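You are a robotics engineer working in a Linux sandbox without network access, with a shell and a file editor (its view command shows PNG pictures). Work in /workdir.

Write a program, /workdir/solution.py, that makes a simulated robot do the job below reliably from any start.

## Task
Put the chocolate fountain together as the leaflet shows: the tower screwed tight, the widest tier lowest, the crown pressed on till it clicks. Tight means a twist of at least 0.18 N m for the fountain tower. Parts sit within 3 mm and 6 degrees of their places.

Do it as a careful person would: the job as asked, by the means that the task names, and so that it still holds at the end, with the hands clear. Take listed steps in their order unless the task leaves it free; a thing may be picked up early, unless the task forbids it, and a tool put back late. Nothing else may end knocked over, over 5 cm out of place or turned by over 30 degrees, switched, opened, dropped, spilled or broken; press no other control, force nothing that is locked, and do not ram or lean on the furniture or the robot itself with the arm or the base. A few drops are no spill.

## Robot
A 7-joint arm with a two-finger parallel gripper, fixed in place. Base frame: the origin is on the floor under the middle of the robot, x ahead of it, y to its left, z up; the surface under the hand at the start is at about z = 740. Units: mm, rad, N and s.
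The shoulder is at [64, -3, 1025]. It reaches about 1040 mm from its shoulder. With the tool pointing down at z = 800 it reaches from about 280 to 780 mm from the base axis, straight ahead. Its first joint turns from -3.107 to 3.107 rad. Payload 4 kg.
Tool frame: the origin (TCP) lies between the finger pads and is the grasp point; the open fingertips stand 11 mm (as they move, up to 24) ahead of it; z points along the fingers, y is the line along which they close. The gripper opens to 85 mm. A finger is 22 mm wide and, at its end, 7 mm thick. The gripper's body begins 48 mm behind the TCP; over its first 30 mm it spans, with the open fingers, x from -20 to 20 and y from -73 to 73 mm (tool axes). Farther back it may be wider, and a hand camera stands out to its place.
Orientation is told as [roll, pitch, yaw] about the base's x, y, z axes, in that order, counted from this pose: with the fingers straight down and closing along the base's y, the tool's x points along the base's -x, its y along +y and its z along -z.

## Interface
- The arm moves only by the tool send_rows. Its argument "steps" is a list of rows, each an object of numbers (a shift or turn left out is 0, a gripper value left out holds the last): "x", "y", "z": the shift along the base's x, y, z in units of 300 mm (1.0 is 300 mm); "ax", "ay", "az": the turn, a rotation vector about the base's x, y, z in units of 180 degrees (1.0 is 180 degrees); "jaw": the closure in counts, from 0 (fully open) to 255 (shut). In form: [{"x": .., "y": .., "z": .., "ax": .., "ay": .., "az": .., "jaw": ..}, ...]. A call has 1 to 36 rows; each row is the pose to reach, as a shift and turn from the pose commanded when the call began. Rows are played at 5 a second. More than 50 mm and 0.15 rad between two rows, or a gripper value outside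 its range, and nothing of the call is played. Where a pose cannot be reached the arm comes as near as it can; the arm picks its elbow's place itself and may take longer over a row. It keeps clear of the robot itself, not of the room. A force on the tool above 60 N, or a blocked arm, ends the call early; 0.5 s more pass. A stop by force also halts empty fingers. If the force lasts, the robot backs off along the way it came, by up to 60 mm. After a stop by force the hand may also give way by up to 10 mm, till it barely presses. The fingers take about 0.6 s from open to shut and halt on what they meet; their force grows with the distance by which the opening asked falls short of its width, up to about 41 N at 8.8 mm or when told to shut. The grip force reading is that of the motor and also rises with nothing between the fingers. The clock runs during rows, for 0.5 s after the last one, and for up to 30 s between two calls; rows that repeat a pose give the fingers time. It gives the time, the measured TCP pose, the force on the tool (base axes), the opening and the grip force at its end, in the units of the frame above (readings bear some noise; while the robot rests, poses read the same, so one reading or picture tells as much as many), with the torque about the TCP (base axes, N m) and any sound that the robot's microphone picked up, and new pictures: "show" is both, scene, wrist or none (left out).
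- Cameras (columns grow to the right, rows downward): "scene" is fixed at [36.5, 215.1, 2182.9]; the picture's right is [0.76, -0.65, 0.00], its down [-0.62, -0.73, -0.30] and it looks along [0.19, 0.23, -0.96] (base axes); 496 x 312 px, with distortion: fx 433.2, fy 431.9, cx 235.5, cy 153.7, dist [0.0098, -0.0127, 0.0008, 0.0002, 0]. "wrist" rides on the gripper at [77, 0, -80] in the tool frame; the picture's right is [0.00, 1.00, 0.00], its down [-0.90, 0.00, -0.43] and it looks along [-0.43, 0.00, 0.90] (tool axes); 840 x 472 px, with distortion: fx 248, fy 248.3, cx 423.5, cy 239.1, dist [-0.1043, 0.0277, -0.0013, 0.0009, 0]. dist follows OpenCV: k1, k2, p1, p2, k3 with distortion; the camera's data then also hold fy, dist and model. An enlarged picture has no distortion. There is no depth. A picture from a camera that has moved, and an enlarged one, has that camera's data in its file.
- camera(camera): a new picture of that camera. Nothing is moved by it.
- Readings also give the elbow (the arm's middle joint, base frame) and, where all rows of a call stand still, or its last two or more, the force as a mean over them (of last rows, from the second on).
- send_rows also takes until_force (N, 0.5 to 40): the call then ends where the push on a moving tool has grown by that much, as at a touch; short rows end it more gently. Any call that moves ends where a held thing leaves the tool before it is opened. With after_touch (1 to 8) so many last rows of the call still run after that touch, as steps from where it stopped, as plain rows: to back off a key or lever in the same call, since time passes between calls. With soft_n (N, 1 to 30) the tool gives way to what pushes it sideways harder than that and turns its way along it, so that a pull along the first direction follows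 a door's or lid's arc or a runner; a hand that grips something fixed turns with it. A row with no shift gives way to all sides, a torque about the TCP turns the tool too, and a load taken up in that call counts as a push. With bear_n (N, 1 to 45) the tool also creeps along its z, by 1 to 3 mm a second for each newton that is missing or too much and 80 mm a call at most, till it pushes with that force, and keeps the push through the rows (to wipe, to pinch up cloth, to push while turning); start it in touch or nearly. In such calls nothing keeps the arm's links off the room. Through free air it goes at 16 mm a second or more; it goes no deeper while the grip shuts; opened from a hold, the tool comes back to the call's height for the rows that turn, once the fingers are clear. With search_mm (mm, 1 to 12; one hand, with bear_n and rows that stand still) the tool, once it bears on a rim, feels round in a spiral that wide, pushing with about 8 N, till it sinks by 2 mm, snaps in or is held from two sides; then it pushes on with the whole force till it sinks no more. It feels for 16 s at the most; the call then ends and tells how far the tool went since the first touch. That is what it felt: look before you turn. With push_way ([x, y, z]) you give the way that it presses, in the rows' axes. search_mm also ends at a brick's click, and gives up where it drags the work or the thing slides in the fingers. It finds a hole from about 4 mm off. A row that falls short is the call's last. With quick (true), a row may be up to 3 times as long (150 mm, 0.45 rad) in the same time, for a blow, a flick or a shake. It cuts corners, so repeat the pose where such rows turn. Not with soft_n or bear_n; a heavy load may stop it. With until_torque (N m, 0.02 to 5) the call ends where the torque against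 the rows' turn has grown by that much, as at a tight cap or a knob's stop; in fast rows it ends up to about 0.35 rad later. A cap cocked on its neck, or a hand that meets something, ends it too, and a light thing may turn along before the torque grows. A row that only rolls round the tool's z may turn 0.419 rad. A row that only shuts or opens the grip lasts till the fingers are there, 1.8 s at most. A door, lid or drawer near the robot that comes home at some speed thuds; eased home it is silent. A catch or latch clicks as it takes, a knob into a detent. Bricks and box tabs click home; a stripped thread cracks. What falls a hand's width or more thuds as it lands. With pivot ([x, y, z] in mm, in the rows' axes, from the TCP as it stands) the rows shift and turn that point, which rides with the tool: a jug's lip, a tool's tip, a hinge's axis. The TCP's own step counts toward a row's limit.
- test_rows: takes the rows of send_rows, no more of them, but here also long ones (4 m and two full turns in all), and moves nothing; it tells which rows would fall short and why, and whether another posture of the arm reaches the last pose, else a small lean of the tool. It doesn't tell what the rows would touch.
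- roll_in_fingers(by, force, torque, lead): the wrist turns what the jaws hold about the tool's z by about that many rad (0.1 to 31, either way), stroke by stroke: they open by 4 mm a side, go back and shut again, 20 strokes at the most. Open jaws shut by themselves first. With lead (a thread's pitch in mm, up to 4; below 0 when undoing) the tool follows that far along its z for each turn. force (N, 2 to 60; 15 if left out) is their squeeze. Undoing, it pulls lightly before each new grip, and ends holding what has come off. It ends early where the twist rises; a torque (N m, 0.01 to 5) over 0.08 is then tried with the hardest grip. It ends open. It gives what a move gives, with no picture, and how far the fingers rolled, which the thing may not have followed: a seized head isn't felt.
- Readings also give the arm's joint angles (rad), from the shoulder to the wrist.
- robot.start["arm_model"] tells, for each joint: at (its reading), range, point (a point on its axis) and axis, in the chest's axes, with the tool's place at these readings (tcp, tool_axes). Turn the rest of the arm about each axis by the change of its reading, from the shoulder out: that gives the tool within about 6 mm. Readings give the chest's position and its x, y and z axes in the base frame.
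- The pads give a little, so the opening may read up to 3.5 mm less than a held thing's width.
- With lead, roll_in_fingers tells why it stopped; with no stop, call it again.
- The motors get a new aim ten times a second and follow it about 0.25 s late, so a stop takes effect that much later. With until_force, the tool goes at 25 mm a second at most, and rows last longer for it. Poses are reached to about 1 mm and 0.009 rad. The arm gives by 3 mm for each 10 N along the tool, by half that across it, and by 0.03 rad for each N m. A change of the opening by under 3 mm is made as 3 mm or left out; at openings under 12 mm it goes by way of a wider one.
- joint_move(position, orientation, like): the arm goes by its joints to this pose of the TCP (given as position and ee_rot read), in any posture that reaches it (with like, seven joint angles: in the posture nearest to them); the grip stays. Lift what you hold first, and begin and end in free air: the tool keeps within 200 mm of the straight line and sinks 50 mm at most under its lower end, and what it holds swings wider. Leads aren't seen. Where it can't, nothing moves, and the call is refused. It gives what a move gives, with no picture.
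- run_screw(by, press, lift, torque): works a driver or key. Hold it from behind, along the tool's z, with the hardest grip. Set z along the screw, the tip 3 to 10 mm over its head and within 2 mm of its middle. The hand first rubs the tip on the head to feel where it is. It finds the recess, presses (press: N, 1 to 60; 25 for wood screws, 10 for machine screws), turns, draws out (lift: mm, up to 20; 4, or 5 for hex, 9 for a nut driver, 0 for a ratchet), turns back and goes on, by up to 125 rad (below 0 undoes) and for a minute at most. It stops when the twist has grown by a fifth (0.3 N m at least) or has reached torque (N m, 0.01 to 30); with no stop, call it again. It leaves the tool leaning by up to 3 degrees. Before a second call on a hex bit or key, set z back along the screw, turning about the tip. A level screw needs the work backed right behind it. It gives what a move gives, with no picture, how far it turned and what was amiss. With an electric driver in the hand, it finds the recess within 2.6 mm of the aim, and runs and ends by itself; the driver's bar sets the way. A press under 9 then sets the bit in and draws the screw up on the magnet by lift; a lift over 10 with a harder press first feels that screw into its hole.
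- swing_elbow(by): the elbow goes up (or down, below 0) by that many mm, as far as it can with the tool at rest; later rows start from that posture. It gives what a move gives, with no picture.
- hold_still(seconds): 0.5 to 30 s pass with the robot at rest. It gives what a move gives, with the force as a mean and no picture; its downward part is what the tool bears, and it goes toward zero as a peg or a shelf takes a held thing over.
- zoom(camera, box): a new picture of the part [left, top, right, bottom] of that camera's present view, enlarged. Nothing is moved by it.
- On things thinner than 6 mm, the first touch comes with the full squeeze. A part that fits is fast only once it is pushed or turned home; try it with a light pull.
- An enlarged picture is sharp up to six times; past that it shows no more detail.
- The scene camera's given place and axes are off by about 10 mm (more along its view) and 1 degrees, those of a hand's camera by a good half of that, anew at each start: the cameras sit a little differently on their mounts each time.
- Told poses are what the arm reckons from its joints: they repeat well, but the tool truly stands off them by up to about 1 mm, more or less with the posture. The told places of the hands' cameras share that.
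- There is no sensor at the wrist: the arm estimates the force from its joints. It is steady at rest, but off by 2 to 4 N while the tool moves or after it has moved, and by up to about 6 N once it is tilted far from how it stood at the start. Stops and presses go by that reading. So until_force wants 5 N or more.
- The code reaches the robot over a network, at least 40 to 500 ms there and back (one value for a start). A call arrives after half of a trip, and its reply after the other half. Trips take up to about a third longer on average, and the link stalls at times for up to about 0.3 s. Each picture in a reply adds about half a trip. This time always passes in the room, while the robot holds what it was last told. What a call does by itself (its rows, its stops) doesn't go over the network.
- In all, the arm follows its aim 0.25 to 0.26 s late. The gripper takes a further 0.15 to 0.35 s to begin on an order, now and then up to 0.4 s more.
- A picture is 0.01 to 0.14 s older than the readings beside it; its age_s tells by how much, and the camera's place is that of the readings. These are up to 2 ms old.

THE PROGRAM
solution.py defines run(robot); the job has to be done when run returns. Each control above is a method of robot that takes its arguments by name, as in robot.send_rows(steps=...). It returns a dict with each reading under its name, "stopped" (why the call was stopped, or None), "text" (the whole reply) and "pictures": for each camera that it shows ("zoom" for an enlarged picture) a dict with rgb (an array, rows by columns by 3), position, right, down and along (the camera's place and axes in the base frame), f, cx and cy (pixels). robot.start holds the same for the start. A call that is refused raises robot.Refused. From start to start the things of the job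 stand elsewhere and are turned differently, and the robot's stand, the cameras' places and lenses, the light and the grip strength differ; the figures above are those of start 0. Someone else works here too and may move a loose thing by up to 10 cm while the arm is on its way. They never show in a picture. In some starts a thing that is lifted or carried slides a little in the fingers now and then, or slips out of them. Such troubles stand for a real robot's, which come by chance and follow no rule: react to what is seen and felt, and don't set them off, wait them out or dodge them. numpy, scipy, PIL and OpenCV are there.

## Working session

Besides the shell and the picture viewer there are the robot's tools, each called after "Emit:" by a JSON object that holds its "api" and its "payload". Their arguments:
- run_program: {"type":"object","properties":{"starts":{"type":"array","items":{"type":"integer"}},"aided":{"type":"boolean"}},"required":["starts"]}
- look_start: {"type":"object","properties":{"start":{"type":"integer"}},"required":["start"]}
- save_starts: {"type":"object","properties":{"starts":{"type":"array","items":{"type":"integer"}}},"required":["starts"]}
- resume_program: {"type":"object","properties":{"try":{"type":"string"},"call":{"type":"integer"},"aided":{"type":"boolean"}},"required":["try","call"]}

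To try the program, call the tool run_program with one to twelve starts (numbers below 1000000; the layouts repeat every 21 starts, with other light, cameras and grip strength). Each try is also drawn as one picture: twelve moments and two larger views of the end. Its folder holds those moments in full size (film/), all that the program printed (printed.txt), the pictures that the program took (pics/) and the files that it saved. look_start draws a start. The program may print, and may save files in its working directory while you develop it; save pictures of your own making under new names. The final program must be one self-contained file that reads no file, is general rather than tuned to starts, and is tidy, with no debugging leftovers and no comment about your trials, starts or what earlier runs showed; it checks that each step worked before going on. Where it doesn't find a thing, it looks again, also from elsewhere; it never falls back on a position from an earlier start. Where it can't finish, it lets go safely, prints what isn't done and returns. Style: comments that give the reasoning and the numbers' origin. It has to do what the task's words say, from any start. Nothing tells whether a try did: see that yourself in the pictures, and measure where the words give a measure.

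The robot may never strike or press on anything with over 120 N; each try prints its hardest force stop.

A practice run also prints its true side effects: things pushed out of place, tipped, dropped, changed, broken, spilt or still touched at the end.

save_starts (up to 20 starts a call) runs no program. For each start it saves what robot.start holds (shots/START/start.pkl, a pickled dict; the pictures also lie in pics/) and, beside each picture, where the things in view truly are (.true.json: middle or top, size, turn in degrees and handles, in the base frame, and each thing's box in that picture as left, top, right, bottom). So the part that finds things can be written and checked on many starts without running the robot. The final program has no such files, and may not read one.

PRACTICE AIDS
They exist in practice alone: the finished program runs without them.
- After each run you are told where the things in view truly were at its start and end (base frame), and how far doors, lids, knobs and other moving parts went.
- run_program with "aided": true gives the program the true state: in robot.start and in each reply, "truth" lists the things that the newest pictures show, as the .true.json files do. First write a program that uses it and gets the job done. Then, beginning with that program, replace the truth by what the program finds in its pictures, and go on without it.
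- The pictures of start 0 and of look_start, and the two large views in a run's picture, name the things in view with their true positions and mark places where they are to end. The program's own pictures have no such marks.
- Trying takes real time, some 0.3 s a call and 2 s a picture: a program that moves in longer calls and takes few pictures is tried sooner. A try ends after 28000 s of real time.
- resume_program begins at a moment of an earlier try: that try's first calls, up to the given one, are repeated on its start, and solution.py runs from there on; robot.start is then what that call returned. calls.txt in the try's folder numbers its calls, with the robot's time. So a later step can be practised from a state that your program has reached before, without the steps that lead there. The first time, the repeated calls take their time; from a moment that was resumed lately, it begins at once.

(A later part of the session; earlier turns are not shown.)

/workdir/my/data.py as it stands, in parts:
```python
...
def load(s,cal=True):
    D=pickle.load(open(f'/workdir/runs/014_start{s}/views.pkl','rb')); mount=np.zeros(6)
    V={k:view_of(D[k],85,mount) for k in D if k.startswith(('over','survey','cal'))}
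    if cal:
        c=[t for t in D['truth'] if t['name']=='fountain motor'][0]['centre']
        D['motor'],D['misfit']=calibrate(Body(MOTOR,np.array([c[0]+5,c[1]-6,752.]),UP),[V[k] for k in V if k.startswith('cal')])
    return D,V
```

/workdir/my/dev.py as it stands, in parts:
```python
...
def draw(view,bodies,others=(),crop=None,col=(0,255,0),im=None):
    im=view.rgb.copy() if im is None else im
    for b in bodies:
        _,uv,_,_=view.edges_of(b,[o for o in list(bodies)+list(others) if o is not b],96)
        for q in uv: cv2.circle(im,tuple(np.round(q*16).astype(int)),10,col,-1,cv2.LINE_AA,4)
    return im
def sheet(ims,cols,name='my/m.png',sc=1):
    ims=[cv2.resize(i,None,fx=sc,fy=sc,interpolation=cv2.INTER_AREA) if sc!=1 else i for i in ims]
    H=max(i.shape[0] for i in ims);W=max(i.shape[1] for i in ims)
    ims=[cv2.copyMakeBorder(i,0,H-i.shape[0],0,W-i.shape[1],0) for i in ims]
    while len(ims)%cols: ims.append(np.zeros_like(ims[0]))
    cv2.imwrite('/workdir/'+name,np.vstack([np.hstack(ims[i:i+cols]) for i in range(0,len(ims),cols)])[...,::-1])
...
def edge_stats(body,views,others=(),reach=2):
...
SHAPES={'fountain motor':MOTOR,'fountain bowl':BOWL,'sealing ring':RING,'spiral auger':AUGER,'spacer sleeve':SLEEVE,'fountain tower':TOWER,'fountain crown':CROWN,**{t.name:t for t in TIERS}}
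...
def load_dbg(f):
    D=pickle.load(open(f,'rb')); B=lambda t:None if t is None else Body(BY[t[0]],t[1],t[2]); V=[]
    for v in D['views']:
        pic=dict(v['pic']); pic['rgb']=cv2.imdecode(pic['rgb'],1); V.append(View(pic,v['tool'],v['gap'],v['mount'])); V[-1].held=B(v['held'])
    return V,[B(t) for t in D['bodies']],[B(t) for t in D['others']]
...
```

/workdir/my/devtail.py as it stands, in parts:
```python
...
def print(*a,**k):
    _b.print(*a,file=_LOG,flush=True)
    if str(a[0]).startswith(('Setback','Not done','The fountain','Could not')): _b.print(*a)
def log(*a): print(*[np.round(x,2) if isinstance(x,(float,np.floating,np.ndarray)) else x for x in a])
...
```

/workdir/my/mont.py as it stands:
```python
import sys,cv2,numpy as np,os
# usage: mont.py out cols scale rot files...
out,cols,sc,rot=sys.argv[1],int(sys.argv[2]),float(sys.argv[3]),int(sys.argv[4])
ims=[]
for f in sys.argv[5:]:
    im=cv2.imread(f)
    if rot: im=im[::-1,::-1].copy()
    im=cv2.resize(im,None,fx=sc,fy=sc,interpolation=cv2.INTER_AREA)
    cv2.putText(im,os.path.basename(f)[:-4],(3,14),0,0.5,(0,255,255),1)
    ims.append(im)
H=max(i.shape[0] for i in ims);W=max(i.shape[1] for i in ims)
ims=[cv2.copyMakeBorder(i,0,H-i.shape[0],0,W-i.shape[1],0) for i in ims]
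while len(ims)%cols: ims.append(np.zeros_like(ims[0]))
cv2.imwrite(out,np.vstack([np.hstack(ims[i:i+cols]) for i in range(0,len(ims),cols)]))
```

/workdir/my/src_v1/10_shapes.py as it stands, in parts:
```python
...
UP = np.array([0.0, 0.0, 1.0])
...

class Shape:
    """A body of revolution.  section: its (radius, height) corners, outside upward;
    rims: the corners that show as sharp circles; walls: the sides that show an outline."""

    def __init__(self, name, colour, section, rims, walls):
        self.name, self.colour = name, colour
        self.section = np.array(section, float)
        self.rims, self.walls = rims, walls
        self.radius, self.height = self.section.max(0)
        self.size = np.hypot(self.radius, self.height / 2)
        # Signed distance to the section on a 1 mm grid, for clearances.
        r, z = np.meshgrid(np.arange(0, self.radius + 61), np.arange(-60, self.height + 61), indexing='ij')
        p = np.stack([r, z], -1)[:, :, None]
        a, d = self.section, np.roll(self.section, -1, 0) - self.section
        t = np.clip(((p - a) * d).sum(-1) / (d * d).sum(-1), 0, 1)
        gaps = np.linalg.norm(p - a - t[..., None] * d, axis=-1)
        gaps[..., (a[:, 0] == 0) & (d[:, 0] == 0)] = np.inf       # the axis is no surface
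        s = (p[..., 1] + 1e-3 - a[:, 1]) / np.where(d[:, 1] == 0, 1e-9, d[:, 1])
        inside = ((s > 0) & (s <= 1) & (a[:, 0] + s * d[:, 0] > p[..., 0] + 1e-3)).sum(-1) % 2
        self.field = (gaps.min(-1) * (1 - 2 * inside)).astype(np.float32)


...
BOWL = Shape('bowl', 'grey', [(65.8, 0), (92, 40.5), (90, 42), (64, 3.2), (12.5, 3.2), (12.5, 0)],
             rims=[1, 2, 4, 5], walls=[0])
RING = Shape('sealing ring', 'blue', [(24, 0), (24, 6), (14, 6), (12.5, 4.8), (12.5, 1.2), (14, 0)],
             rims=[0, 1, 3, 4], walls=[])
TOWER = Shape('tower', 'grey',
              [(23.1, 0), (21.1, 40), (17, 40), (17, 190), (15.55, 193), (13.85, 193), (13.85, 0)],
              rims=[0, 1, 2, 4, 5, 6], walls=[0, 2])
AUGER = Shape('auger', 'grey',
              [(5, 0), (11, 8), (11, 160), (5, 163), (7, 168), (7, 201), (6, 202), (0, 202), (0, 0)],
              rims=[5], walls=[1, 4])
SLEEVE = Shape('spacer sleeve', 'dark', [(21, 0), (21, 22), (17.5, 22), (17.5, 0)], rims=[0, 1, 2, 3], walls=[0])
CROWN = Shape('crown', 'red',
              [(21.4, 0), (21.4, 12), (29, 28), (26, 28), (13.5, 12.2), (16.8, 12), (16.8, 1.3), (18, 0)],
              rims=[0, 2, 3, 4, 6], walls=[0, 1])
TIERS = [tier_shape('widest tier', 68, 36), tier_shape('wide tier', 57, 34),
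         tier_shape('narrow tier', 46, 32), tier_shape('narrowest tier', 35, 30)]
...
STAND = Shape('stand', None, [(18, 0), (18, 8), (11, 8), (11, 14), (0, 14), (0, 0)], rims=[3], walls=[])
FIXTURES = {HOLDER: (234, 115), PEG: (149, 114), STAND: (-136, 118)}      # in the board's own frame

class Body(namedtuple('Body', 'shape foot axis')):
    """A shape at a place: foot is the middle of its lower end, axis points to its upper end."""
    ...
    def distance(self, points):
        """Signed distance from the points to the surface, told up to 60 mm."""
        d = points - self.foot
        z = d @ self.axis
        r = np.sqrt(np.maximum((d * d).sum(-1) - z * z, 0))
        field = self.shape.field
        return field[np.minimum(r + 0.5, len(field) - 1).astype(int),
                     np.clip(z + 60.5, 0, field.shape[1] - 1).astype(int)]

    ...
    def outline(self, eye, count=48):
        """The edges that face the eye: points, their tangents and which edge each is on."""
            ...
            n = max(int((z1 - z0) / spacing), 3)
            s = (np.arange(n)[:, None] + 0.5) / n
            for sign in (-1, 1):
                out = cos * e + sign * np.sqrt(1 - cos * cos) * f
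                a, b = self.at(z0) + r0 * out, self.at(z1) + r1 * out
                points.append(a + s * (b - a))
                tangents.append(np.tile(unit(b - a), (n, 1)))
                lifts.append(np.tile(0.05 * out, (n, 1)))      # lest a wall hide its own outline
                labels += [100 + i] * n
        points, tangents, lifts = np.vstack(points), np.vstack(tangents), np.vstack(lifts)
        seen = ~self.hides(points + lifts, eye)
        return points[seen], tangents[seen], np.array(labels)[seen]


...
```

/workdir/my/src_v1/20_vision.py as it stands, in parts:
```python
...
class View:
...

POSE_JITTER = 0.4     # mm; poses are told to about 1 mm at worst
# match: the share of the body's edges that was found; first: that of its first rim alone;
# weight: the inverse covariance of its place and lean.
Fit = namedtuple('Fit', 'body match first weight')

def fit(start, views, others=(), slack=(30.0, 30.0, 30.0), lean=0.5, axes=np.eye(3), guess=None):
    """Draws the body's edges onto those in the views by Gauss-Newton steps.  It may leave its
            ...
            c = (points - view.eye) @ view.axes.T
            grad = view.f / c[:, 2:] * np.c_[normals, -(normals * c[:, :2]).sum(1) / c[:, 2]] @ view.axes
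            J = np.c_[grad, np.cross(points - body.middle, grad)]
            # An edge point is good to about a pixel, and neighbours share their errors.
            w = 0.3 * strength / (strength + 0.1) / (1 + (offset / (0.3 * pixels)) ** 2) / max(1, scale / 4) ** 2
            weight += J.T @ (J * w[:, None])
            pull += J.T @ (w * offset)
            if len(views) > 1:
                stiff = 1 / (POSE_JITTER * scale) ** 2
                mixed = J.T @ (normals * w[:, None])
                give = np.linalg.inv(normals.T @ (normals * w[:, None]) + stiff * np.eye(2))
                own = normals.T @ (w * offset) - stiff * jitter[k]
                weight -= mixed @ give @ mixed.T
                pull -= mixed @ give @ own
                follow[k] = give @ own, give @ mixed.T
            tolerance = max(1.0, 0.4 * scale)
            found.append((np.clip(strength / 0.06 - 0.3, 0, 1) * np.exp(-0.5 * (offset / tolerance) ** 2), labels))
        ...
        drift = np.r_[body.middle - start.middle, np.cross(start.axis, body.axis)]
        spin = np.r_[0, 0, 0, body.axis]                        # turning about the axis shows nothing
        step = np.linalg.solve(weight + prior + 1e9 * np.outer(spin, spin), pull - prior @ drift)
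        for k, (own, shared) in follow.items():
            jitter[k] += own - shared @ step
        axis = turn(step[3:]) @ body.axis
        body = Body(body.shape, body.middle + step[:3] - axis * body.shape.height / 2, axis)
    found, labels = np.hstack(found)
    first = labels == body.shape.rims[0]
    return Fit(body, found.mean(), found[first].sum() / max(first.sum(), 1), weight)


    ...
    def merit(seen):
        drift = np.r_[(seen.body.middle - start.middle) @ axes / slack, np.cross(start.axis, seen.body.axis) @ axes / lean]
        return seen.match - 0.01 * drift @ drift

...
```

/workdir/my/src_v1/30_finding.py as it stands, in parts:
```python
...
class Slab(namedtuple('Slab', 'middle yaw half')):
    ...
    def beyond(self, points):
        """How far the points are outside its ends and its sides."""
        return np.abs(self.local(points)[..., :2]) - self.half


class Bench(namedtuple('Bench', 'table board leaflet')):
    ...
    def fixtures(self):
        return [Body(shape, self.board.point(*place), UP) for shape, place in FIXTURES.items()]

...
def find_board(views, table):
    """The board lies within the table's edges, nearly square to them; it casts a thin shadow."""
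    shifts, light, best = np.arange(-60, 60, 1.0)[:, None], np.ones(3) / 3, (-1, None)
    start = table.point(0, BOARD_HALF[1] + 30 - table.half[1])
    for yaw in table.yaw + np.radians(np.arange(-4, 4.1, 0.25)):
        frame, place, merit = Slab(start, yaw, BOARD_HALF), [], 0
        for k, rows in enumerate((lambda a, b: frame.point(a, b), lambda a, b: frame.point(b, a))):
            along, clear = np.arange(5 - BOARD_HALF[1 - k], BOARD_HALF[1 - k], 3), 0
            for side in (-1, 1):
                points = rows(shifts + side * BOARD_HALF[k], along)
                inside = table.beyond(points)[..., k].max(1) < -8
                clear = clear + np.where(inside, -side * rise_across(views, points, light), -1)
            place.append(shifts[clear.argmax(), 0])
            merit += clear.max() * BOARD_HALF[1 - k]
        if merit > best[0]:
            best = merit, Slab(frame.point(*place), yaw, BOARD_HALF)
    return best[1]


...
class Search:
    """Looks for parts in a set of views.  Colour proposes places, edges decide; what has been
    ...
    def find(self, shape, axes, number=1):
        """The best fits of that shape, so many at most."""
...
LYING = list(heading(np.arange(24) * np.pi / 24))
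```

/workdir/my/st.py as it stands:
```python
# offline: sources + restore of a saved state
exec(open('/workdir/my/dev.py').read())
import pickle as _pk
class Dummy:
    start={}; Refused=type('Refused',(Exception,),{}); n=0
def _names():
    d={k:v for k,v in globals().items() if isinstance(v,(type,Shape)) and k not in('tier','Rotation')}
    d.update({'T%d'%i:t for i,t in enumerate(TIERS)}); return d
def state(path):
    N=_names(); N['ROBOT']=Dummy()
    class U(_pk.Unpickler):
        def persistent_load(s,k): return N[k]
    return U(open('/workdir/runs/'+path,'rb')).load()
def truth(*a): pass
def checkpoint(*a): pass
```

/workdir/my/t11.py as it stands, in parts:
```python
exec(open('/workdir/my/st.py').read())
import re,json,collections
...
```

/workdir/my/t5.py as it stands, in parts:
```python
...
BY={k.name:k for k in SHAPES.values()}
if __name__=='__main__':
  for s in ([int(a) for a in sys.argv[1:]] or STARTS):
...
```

```bash
cd /workdir && d=runs/025_start; python3 my/mont.py my/m.png 2 0.9 0 ${d}1/dbg/009_check0.jpg ${d}9/dbg/002_take0.jpg ${d}9/dbg/005_held0.jpg ${d}5/dbg/00?_take0.jpg; grep -h "part off\|on stack" <(for s in 1 2 3 4 5 6 7 8 9 10; do awk '/checkpoint.*bowl/{on=1} /checkpoint.*sealing/{on=0} on' runs/025_start$s/printed.txt; done) | cut -c1-60 | paste - - ; grep -h "seen bowl" runs/025_start*/printed.txt | cut -c1-70 | awk 'NR%2==0'
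```

```text
  part off [1.29 0.03 3.13] tilt 0.32	  on stack [0.31 0.14 2.34] 0.17 0.71 0.68
  part off [0.92 0.77 2.42] tilt 0.35	  on stack [-0.02  0.8   1.81] 0.47 0.74 0.84
  part off [-0.23  0.73  1.56] tilt 0.4	  on stack [0.33 1.09 1.91] 0.16 0.71 0.53
  part off [1.14 0.21 1.22] tilt 0.57	  on stack [0.62 0.96 0.64] 0.52 0.76 0.89
  part off [0.86 0.31 2.18] tilt 0.4	  on stack [0.03 0.23 1.14] 0.27 0.74 0.76
  part off [0.59 0.56 1.92] tilt 0.6	  on stack [0.6  0.47 1.4 ] 0.2 0.75 0.61
  part off [0.33 0.36 1.81] tilt 0.15	  on stack [0.4  0.44 1.77] 0.09 0.69 0.62
  part off [0.29 0.09 1.33] tilt 0.39	  on stack [-0.23  0.06  1.13] 0.4 0.73 0.79
  part off [-0.12 -0.2   2.04] tilt 0.23	  on stack [0.27 0.1  2.05] 0.08 0.75 0.64
  part off [-0.01  1.36 20.32] tilt 0.14	  part off [0.05 1.24 3.33] tilt 0.48
  on stack [0.3  0.82 2.47] 0.13 0.69 0.62	
  seen bowl foot [126.2 778.5 753.6] tilt 0.5 az -37 moved [-0.71  0.1
  seen bowl foot [ 92.  752.3 754. ] tilt 0.2 az 154 moved [ 0.1   0.0
  seen bowl foot [165.1 753.2 754.4] tilt 0.2 az -153 moved [-0.01 -0.
  seen bowl foot [199.8 646.1 753.5] tilt 0.4 az -81 moved [-0.77  0.1
  seen bowl foot [272.  567.2 753.7] tilt 0.2 az -77 moved [ 0.04  0.1
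  seen bowl foot [ 97.7 686.1 753.6] tilt 0.2 az -64 moved [ 0.23  0.0
  seen bowl foot [142.9 774.4 753.4] tilt 0.2 az 50 moved [ 0.21 -0.04
  seen bowl foot [ 79.5 689.  753.4] tilt 0.2 az -91 moved [-0.32  0.0
  seen bowl foot [165.9 751.  753.2] tilt 0.5 az -45 moved [-0.6   0.0
  seen bowl foot [649.  484.7 754.5] tilt 0.1 az -31 moved [ 0.21  0.0
```

View /workdir/my/m.png

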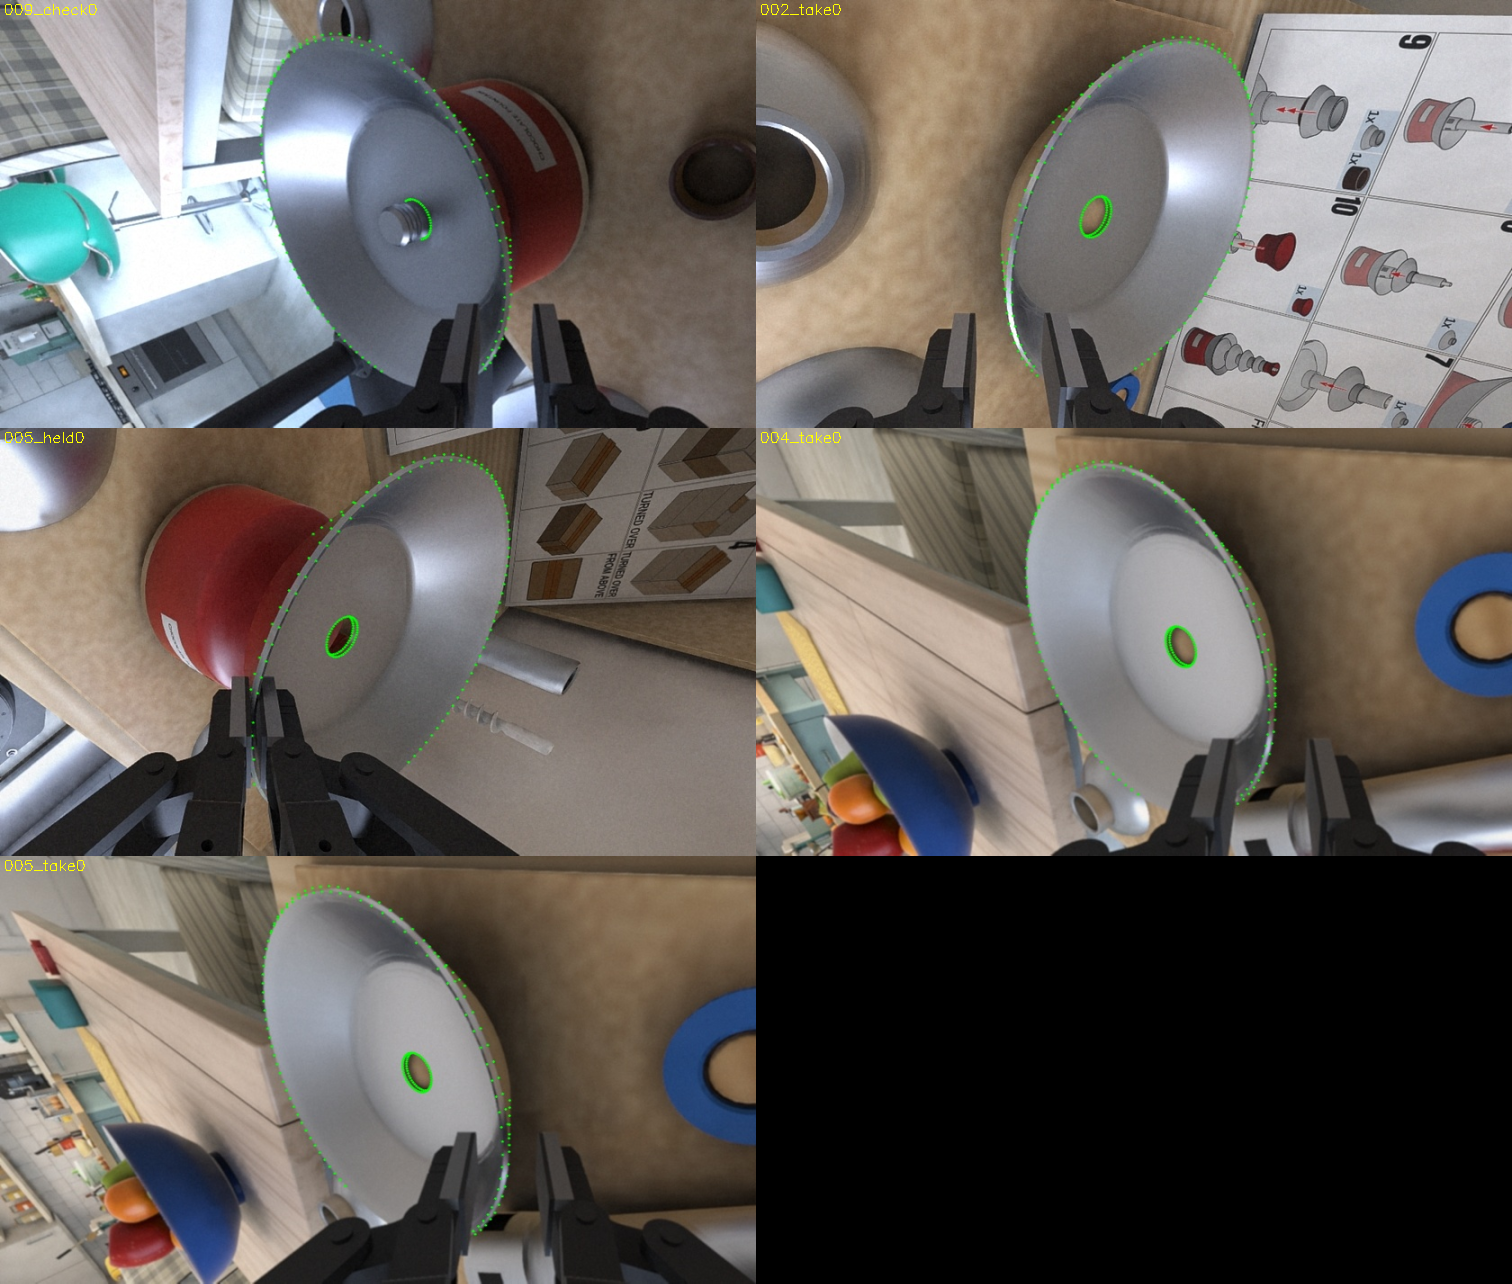

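```bash
cd /workdir && cat > my/t12.py <<'EOF'
exec(open('/workdir/my/st.py').read())
D=[]
for f in sorted(glob.glob('runs/025_*/dbg/00*_take.pkl')+glob.glob('runs/025_*/dbg/0[01]*_check.pkl')+glob.glob('runs/025_*/dbg/00*_held.pkl')):
    V,B,O=load_dbg(f)
    if B[0].shape is BOWL: D.append((f,V,B[0],O))
print(len(D))
for sec in ([(65.8, 0), (92, 40.5), (90, 42), (64, 3.2), (12.5, 3.2), (12.5, 0)],
            [(66,0),(92,42),(89,42),(64,4),(12.5,4),(12.5,0)],[(66,0),(92,42),(89.5,42),(64,4),(12.5,4),(12.5,0)],[(66,0),(92,42),(88.5,42),(64,4),(13,4),(13,0)],[(66,0),(91.5,42),(88.5,42),(64,4),(12.5,4),(12.5,0)]):
    S=Shape('bowl','grey',sec,[1,2,4,5],[0]); ms=[]; zs=[]
    for f,V,b,O in D[::2]:
        r=fit(Body(S,b.foot-1.5*b.axis,b.axis),V,O,(3,3,3),0.03); ms.append(r.match)
        if 'take' in f: zs.append(r.body.foot[2]-752)
        if 'check' in f: zs.append(r.body.foot[2]-837)
    print(sec,np.mean(ms).round(3),np.mean(zs).round(2),np.std(zs).round(2))
S=Shape('bowl','grey',[(66,0),(92,42),(89,42),(64,4),(12.5,4),(12.5,0)],[0,1,2,3,4,5],[0])
for f,V,b,O in D[3:40:12]:
    r=fit(Body(S,b.foot-1.5*b.axis,b.axis),V,O,(3,3,3),0.03); print(f); edge_stats(r.body,V,O)
EOF
python3 my/t12.py
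```

```text
68
[(65.8, 0), (92, 40.5), (90, 42), (64, 3.2), (12.5, 3.2), (12.5, 0)] 0.732 1.56 0.58
[(66, 0), (92, 42), (89, 42), (64, 4), (12.5, 4), (12.5, 0)] 0.634 -0.16 0.48
[(66, 0), (92, 42), (89.5, 42), (64, 4), (12.5, 4), (12.5, 0)] 0.658 0.09 0.47
[(66, 0), (92, 42), (88.5, 42), (64, 4), (13, 4), (13, 0)] 0.564 -0.01 0.5
[(66, 0), (91.5, 42), (88.5, 42), (64, 4), (12.5, 4), (12.5, 0)] 0.628 0.4 0.47
runs/025_start1/dbg/005_held.pkl
   edge 0 [66.  0.] ->  [66.67  1.24] n 11 inl 0.82 str 0.13
   edge 1 [92. 42.] ->  [91.92 41.88] n 67 inl 0.96 str 0.49
   edge 2 [89. 42.] ->  [89.38 42.33] n 68 inl 0.53 str 0.20
   edge 3 [64.  4.] ->  [63.46  4.37] n 39 inl 0.62 str 0.13
   edge 4 [12.5  4. ] ->  [12.37  3.69] n 48 inl 0.85 str 0.40
   edge 5 [12.5  0. ] ->  [13.21  0.28] n 21 inl 1.00 str 0.97
   edge 100 [66.  0.] ->  [66.05 -0.03] n 7 inl 1.00 str 0.14
runs/025_start2/dbg/004_take.pkl
   edge 0 [66.  0.] ->  [66.53  1.17] n 9 inl 1.00 str 0.40
   edge 1 [92. 42.] ->  [91.98 42.01] n 81 inl 0.94 str 0.35
   edge 2 [89. 42.] ->  [89.85 42.82] n 77 inl 0.43 str 0.04
   edge 3 [64.  4.] ->  [63.3   5.08] n 47 inl 0.62 str 0.14
   edge 4 [12.5  4. ] ->  [12.3   3.84] n 48 inl 1.00 str 0.63
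   edge 5 [12.5  0. ] ->  [13.94 -3.05] n 23 inl 0.30 str 0.00
   edge 100 [66.  0.] ->  [65.88  0.08] n 12 inl 1.00 str 0.60
runs/025_start3/dbg/009_check.pkl
   edge 0 [66.  0.] ->  [66.37  0.83] n 9 inl 1.00 str 0.26
   edge 1 [92. 42.] ->  [91.95 41.88] n 80 inl 0.89 str 0.46
   edge 2 [89. 42.] ->  [89.63 42.4 ] n 75 inl 0.49 str 0.14
   edge 3 [64.  4.] ->  [63.36  4.41] n 47 inl 0.60 str 0.13
   edge 4 [12.5  4. ] ->  [12.73  4.01] n 13 inl 1.00 str 0.41
   edge 5 [12.5  0. ] ->  [12.98  0.99] n 3 inl 0.67 str 0.39
   edge 100 [66.  0.] ->  [65.81  0.12] n 12 inl 0.58 str 0.28
runs/025_start5/dbg/009_held.pkl
   edge 0 [66.  0.] ->  [66.38  0.94] n 9 inl 1.00 str 0.18
   edge 1 [92. 42.] ->  [91.98 41.85] n 67 inl 0.88 str 0.20
   edge 2 [89. 42.] ->  [89.46 42.28] n 65 inl 0.62 str 0.12
   edge 3 [64.  4.] ->  [63.41  4.15] n 42 inl 0.62 str 0.13
   edge 4 [12.5  4. ] ->  [12.27  3.72] n 48 inl 1.00 str 0.51
   edge 5 [12.5  0. ] ->  [12.24  0.68] n 21 inl 0.95 str 0.42
   edge 100 [66.  0.] ->  [65.78  0.13] n 8 inl 0.88 str 0.15
```

```bash
cd /workdir && ls shots | tr '\n' ' '; ls shots/7 shots/7/pics; cat my/truths.py; python3 -c "
import json;d=json.load(open('shots/7/pics/000_scene.true.json'));print(d if len(str(d))<900 else str(d)[:900])"; cat my/t3.py my/data.py
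```

```text
0 1 10 11 12 13 14 15 16 17 18 19 2 3 4 5 6 7 8 9 shots/7:
pics
start.pkl

shots/7/pics:
000_scene.json
000_scene.png
000_scene.true.json
000_wrist.json
000_wrist.png
000_wrist.true.json
import json,numpy as np
for s in range(20):
    T={}
    a=json.load(open(f'shots/{s}/pics/000_scene.true.json'))['things']
    b=json.load(open(f'shots/{s}/pics/000_wrist.true.json'))['things']
    th=a+[t for t in b if not any(t['name']==u['name'] and t['centre']==u['centre'] for u in a)]
    B=[t for t in th if t['name']=='fountain bowl'][0]
    y=np.radians(B['yaw']);R=np.array([[np.cos(y),np.sin(y)],[-np.sin(y),np.cos(y)]])
    o=np.array(B['centre'][:2])-R.T@np.array([-291,63])
    print('start',s,'origin',o.round(),B['yaw'],'base uv',(R@-o).round(), [t['centre'] for t in th if t['name']=='fountain board'])
    out=[]
    for t in th:
        if t['name'] in('fountain board',): continue
        p=R@(np.array(t['centre'][:2])-o)
        n=t['name'].replace('fountain ','').replace(' tier','').replace('spacer ','').replace('spiral ','').replace('sealing ','')
        out.append('%s(%.0f,%.0f,z%.0f r%.0f%s)'%(n,p[0],p[1],t['foot_top_z'][0],np.hypot(*t['centre'][:2]),(' yaw%.0f t%s'%((t['yaw']-B['yaw']+180)%360-180,t['tilt']) if t['tilt'] or n=='motor' else '')))
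    print('   ',' '.join(out))
    if s==0: sz={t['name']:t['size'] for t in th}
    for t in th:
        if t['size']!=sz.get(t['name']): print('SIZE',t)
{'time_s': 0.0, 'things': [{'name': 'fountain motor', 'centre': [221.0, 425.0, 806.0], 'size': [156.0, 156.0, 108.0], 'yaw': -45.0, 'tilt': 0, 'foot_top_z': [752.0, 860.0], 'box': [206, 133, 253, 181]}, {'name': 'fountain bowl', 'centre': [77.0, 691.0, 773.0], 'size': [184.0, 184.0, 42.0], 'yaw': -45.0, 'tilt': 0, 'foot_top_z': [752.0, 794.0], 'box': [180, 72, 201, 109]}, {'name': 'sealing ring', 'centre': [226.0, 619.0, 763.0], 'size': [48.0, 48.0, 6.0], 'yaw': -45.0, 'tilt': 0, 'foot_top_z': [760.0, 766.0], 'box': [214, 102, 228, 115]}, {'name': 'spiral auger', 'centre': [483.0, 353.0, 853.0], 'size': [22.0, 22.0, 202.0], 'yaw': -45.0, 'tilt': 0, 'foot_top_z': [752.0, 954.0], 'box': [307, 141, 322, 165]}, {'name': 'widest tier', 'centre': [47.0, 498.0, 770.0], 'size': [136.0, 136.0, 36.0], 'yaw': -45.0, 'tilt': 0, 'foot_top_z': [752.0, 788.0], 'box': [167, 133, 195, 168]}, {'name': 'sp
exec(open('/workdir/my/data.py').read())
ims=[]
for s in ([int(a) for a in sys.argv[1:]] or STARTS):
    D,V=load(s); o,y=D['board']; W=[V['survey0'],V['survey1']]
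    _,T=find_table(W+[V['over']],o+70*heading(y+np.pi/2),y+np.radians(np.arange(-2,2.1,.2)),45); B=find_board(W,T); N=Bench(T,B,find_leaflet(W+[V['over']],T,B))
    t=time.time(); S=Search(W,N,[D['motor']]+N.fixtures()[:2]); F=[]
    for sh,axes,n in [(BOWL,[UP],1),(RING,[UP],1),(CROWN,[UP],1),]+[(k,[UP],1) for k in TIERS]+[(AUGER,[UP],1),(TOWER,LYING+[UP],1),(SLEEVE,[UP],3)]:
        F+=S.find(sh,axes,n)
    out=[]
    for tr in D['truth0']+[t for t in D['truth'] if t['name'] not in [u['name'] for u in D['truth0']]]:
        if tr['name'] in SHAPES and tr['name']!='fountain motor':
            c=[f for f in F if f.body.shape is SHAPES[tr['name']]]; nm=tr['name'].replace('fountain ','').replace(' tier','').split()[-1]
            if not c: out.append(nm+' MISSING'); continue
            f=min(c,key=lambda f:np.linalg.norm(f.body.middle-tr['centre'])); e=np.linalg.norm(f.body.middle-tr['centre']); et=np.degrees(angle(f.body.axis,UP))-tr['tilt']
            out.append('%s %.2f'%(nm,S.merit(f))+(' E%.0f T%.0f(%d)'%(e,et,tr['tilt']) if e>4 or abs(et)>4 else ''))
    print(s,'%.1fs'%(time.time()-t),', '.join(out))
    ims+=[label(draw(v,S.known),str(s)) for v in W[::-1]]
sheet(ims[:8],2)
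exec(open('/workdir/my/dev.py').read())
STARTS=(0,3,5,6,7,8,9,10,12,14,16,18)
def load(s,cal=True):
    D=pickle.load(open(f'/workdir/runs/014_start{s}/views.pkl','rb')); mount=np.zeros(6)
    V={k:view_of(D[k],85,mount) for k in D if k.startswith(('over','survey','cal'))}
    if cal:
        c=[t for t in D['truth'] if t['name']=='fountain motor'][0]['centre']
        D['motor'],D['misfit']=calibrate(Body(MOTOR,np.array([c[0]+5,c[1]-6,752.]),UP),[V[k] for k in V if k.startswith('cal')])
    return D,V
```

```bash
cd /workdir && python3 - <<'EOF'
def edit(p,*pairs):
    s=open(p).read()
    for a,b in pairs:
        assert s.count(a)==1,(p,a,s.count(a))
        s=s.replace(a,b)
    open(p,'w').write(s)
open('my/ed.py','w').write('''def edit(p,*pairs):
    p='/workdir/src/'+p if '/' not in p else p
    s=open(p).read()
    for a,b in pairs:
        assert s.count(a)==1,(p,a,s.count(a))
        s=s.replace(a,b)
    open(p,'w').write(s)
''')
edit('src/10_shapes.py',
('''    rims: the corners that show as sharp circles; walls: the sides that show an outline."""

    def __init__(self, name, colour, section, rims, walls):
        self.name, self.colour = name, colour
''','''    rims: the corners that show as sharp circles; walls: the sides that show an outline; marks: the
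    edges (a rim, or WALL + a wall) that tell it from its like, or one of its ends from the other."""

    def __init__(self, name, colour, section, rims, walls, marks=()):
        self.name, self.colour, self.marks = name, colour, marks or rims[:1]
'''),
("np.arange(0, self.radius + 61), np.arange(-60, self.height + 61)","np.arange(0, self.radius + NEAR + 1), np.arange(-NEAR, self.height + NEAR + 1)"),
("class Shape:\n","NEAR = 110        # distances to a part are told up to here: the wrist's radius and a margin\nWALL = 100\n\n\nclass Shape:\n"),
("[(65.8, 0), (92, 40.5), (90, 42), (64, 3.2), (12.5, 3.2), (12.5, 0)],\n             rims=[1, 2, 4, 5]","[(66, 0), (92, 42), (89.5, 42), (63.4, 4.2), (12.4, 4), (12.5, 0)],\n             rims=[1, 3, 4, 5]"),
("             rims=[0, 1, 3, 4], walls=[])","             rims=[1, 0, 3, 4], walls=[])"),
("rims=[0, 1, 2, 4, 5, 6], walls=[0, 2])","rims=[0, 1, 2, 4, 5, 6], walls=[0, 2], marks=[0, 1, WALL])"),
("rims=[5], walls=[1, 4])","rims=[5], walls=[1, 4], marks=[5, WALL + 4])"),
("(17.5, 22), (17.5, 0)], rims=[0, 1, 2, 3], walls=[0])","(17.5, 22), (17.5, 0)],\n               rims=[0, 1, 2, 3], walls=[0], marks=[1, WALL])"),
("rims=[0, 2, 3, 4, 6], walls=[0, 1])","rims=[2, 0, 3, 4, 6], walls=[0, 1])"),
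("STAND: (-136, 118)","STAND: (-136, 120)"),
("told up to 60 mm.","told up to NEAR."),
("np.clip(z + 60.5, 0,","np.clip(z + NEAR + 0.5, 0,"),
("labels += [100 + i] * n","labels += [WALL + i] * n"))
edit('src/20_vision.py',
("""POSE_JITTER = 0.4     # mm; poses are told to about 1 mm at worst
# match: the share of the body's edges that was found; first: that of its first rim alone;
# weight: the inverse covariance of its place and lean.
Fit = namedtuple('Fit', 'body match first weight')""","""POSE_JITTER, AIM_JITTER = 0.4, 0.002     # mm and rad; poses are told to about 1 mm at worst
# match: the share of the body's edges that was found; marks: that of its marks alone;
# weight: the inverse covariance of its place and lean.
Fit = namedtuple('Fit', 'body match marks weight')"""),
("stiff = 1 / (POSE_JITTER * scale) ** 2","stiff = 1 / ((POSE_JITTER * scale) ** 2 + (AIM_JITTER * view.f) ** 2)"),
("""    first = labels == body.shape.rims[0]
    return Fit(body, found.mean(), found[first].sum() / max(first.sum(), 1), weight)""","""    marks = np.isin(labels, body.shape.marks)
    return Fit(body, found.mean(), found[marks].sum() / max(marks.sum(), 1), weight)"""))
edit('src/30_finding.py',("np.arange(-60, 60, 1.0)[:, None], np.ones(3) / 3","np.arange(-35, 35, 1.0)[:, None], np.ones(3) / 3"),
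("The board lies within the table's edges, nearly square to them; it casts a thin shadow.","The board lies about midway along the table's front, nearly square to it; it casts a thin shadow."),
("""                inside = table.beyond(points)[..., k].max(1) < -8
""","""                inside = table.beyond(points)[..., k].max(1) < -8
"""))
EOF
sed -i 's/\.first\b/.marks/g' src/*.py
cat > my/bench.py <<'EOF'
# the finder on all saved surveys of a run: bench.py RUN [starts]
exec(open('/workdir/my/st.py').read())
import re,json
ORDER=[BOWL,RING,CROWN]+TIERS+[AUGER,TOWER,SLEEVE]
def truths(d,s):
    T=[]
    for k in ('scene','wrist'): T+=[(t['name'],np.array(t['centre']),t['tilt']) for t in json.load(open(f'/workdir/shots/{s%21}/pics/000_{k}.true.json'))['things']]
    for l in lines(d):
        m=re.match(r'  TRUTH (.*?) \[(.*?)\] .* tilt (\d+)',l)
        if m: T.append((m[1],np.array(eval(m[2])),int(m[3])))
    return [(SHAPES[n],c,t) for n,c,t in T if n in SHAPES]
def lines(d):
    f='/workdir/runs/%s/log.txt'%d
    return open(f if os.path.exists(f) else f[:-7]+'printed.txt').read().splitlines()
def cases(d):
    """(pkl, following state) of each survey round"""
    out=[];pend=[]
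    for l in lines(d):
        m=re.search(r'dbg (\d+) survey',l)
        if m: pend.append(m[1])
        m=re.match(r'== checkpoint (\d+)',l)
        if m: out+=[(p,int(m[1])) for p in pend]; pend=[]
    return out
def setup(d,p,n,cache={}):
    V,B,_=load_dbg('/workdir/runs/%s/dbg/%s_survey.pkl'%(d,p)); job=state('%s/state_%03d.pkl'%(d,n)); pl=job.planner
    if d not in cache:
        board=find_board(V,pl.bench.table); cache[d]=pl.bench._replace(board=board)
    return V,cache[d],pl.built,[st.shape for st in job.steps]
def report(S,F,wanted,T):
    out=[]
    for sh in ORDER:
        c=[f for f in F if f.body.shape is sh]; nm=sh.name.replace(' tier','').split()[-1]
        out+=[nm+' MISSING']*(wanted.count(sh)-len(c))
        for f in c:
            e=min([np.linalg.norm(f.body.middle-c) for s,c,t in T if s is sh]+[999])
            out.append('%s %.2f'%(nm,S.merit(f))+(' E%.0f'%e if e>5 else '')+(' az%.0f'%np.degrees(np.arctan2(f.body.axis[1],f.body.axis[0])) if sh is TOWER else ''))
    return ', '.join(out)
if __name__=='__main__' and len(sys.argv)>1 and sys.argv[0].endswith('bench.py'):
    for a in sys.argv[2:]:
        s=int(a.split(':')[0]); d='%s_start%d'%(sys.argv[1],s); T=truths(d,s); C=cases(d)
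        setup(d,*C[0])
        for p,n in C:
            if ':' in a and p not in a.split(':')[1].split(',') or ':' not in a and p!=C[0][0]: continue
            V,bench,built,wanted=setup(d,p,n); t=time.time()
            S=Search(V,bench,built+bench.fixtures()[:2]); F=[]
            for sh in ORDER:
                if sh in wanted: F+=S.find(sh,LYING+[UP] if sh is TOWER else [UP],wanted.count(sh))
            print(s,p,len(V),'%.0fs'%(time.time()-t),report(S,F,wanted,T),flush=True)
            sheet([draw(v,S.known) for v in V],2 if len(V)<5 else 3,'my/b_%d_%s.png'%(s,p),1 if len(V)<5 else 0.66)
EOF
python3 - <<'EOF'
import sys; sys.argv=['x']
exec(open('/workdir/my/bench.py').read())
for s in range(1,11): print(s,[p for p,n in cases('025_start%d'%s)])
EOF
(python3 my/bench.py 025 1 2 3 4 5 > my/o1.txt 2>&1 &  python3 my/bench.py 025 6 7 8 9 10 > my/o2.txt 2>&1; wait); cat my/o1.txt my/o2.txt
```

```text
1 ['001', '013', '024', '040', '041', '042', '044', '045', '046', '048', '049', '050', '052', '053', '054']
2 ['001', '002', '003', '021', '022', '023', '025', '026', '027', '029', '030', '031', '033', '034', '035', '037', '038', '039', '062', '063', '064', '066', '067', '068', '072', '073', '074', '076', '077', '078', '080', '081', '082', '084', '085', '086']
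3 ['001', '013', '017', '075', '093', '097', '098', '099', '102', '105', '106', '109', '112']
4 ['001', '013', '014', '015']
5 ['001', '002', '003', '015']
6 ['001', '013']
7 ['001', '002', '003', '020', '021', '022', '044', '045', '046', '074', '075', '076', '080', '081', '082', '086', '087', '088', '092', '093', '094', '098', '099', '100', '104', '105', '106']
8 ['001', '013']
9 ['001']
10 ['001']
1 001 4 13s bowl 0.84, ring 0.77, crown 0.66, widest 0.77, wide 0.81, narrow 0.70, narrowest 0.69, auger 0.83, tower 0.50 E7 az117, sleeve 0.67, sleeve 0.65, sleeve 0.64
2 001 4 12s bowl 0.81, ring 0.80, crown 0.76, widest 0.83, wide 0.75, narrow 0.81, narrowest 0.87, auger 0.86, tower 0.80 az-176, sleeve 0.67, sleeve 0.66, sleeve 0.64
3 001 4 11s bowl 0.82, ring 0.75, crown 0.79, widest 0.74, wide 0.74, narrow 0.70, narrowest 0.54, auger 0.83, tower 0.77 az-157, sleeve 0.68, sleeve 0.68, sleeve 0.59
4 001 4 14s bowl 0.85, ring 0.84, crown 0.80, widest 0.84, wide 0.88, narrow 0.64, narrowest 0.85, auger 0.88, tower MISSING, sleeve 0.75, sleeve 0.69, sleeve 0.64
5 001 4 12s bowl 0.84, ring 0.74, crown 0.81, widest 0.75, wide 0.82, narrow 0.72, narrowest 0.69, auger 0.82, tower MISSING, sleeve 0.69, sleeve 0.59, sleeve 0.56
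6 001 4 13s bowl 0.85, ring 0.89, crown 0.83, widest 0.82, wide 0.82, narrow 0.81, narrowest 0.66, auger 0.85, tower 0.75 az-160, sleeve 0.70, sleeve 0.69, sleeve 0.69
7 001 4 12s bowl 0.83, ring 0.74, crown 0.62, widest 0.75, wide 0.73, narrow 0.77, narrowest 0.61, auger 0.75, tower 0.79 az88, sleeve 0.62, sleeve 0.61, sleeve 0.59 E6
8 001 4 12s bowl 0.88, ring 0.73, crown 0.80, widest 0.78, wide 0.76, narrow 0.80, narrowest 0.88, auger 0.86, tower 0.52 E42 az-138, sleeve 0.73, sleeve 0.67, sleeve 0.51
9 001 4 12s bowl 0.81, ring 0.84, crown 0.90, widest 0.89, wide 0.83, narrow 0.76, narrowest 0.86, auger 0.82, tower 0.75 az-142, sleeve 0.73, sleeve 0.66, sleeve 0.62
10 001 4 13s bowl 0.86, ring 0.79, crown 0.70, widest 0.81, wide 0.71, narrow 0.82, narrowest 0.61, auger 0.83, tower 0.82 az-18, sleeve 0.69, sleeve 0.68, sleeve 0.59
```

```bash
cd /workdir && python3 - <<'EOF'
import cv2,numpy as np
ims=[]
for f,k in (('4_001',0),('5_001',3),('1_001',0),('8_001',0),('8_001',1),('5_001',2)):
    im=cv2.imread('my/b_%s.png'%f); h,w=im.shape[0]//2,im.shape[1]//2
    c=im[(k//2)*h:(k//2+1)*h,(k%2)*w:(k%2+1)*w].copy(); cv2.putText(c,f,(4,18),0,.6,(0,255,255),2); ims.append(c)
cv2.imwrite('my/m.png',np.vstack([np.hstack(ims[i:i+2]) for i in (0,2,4)]))
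EOF
```

```text
(no output)
```

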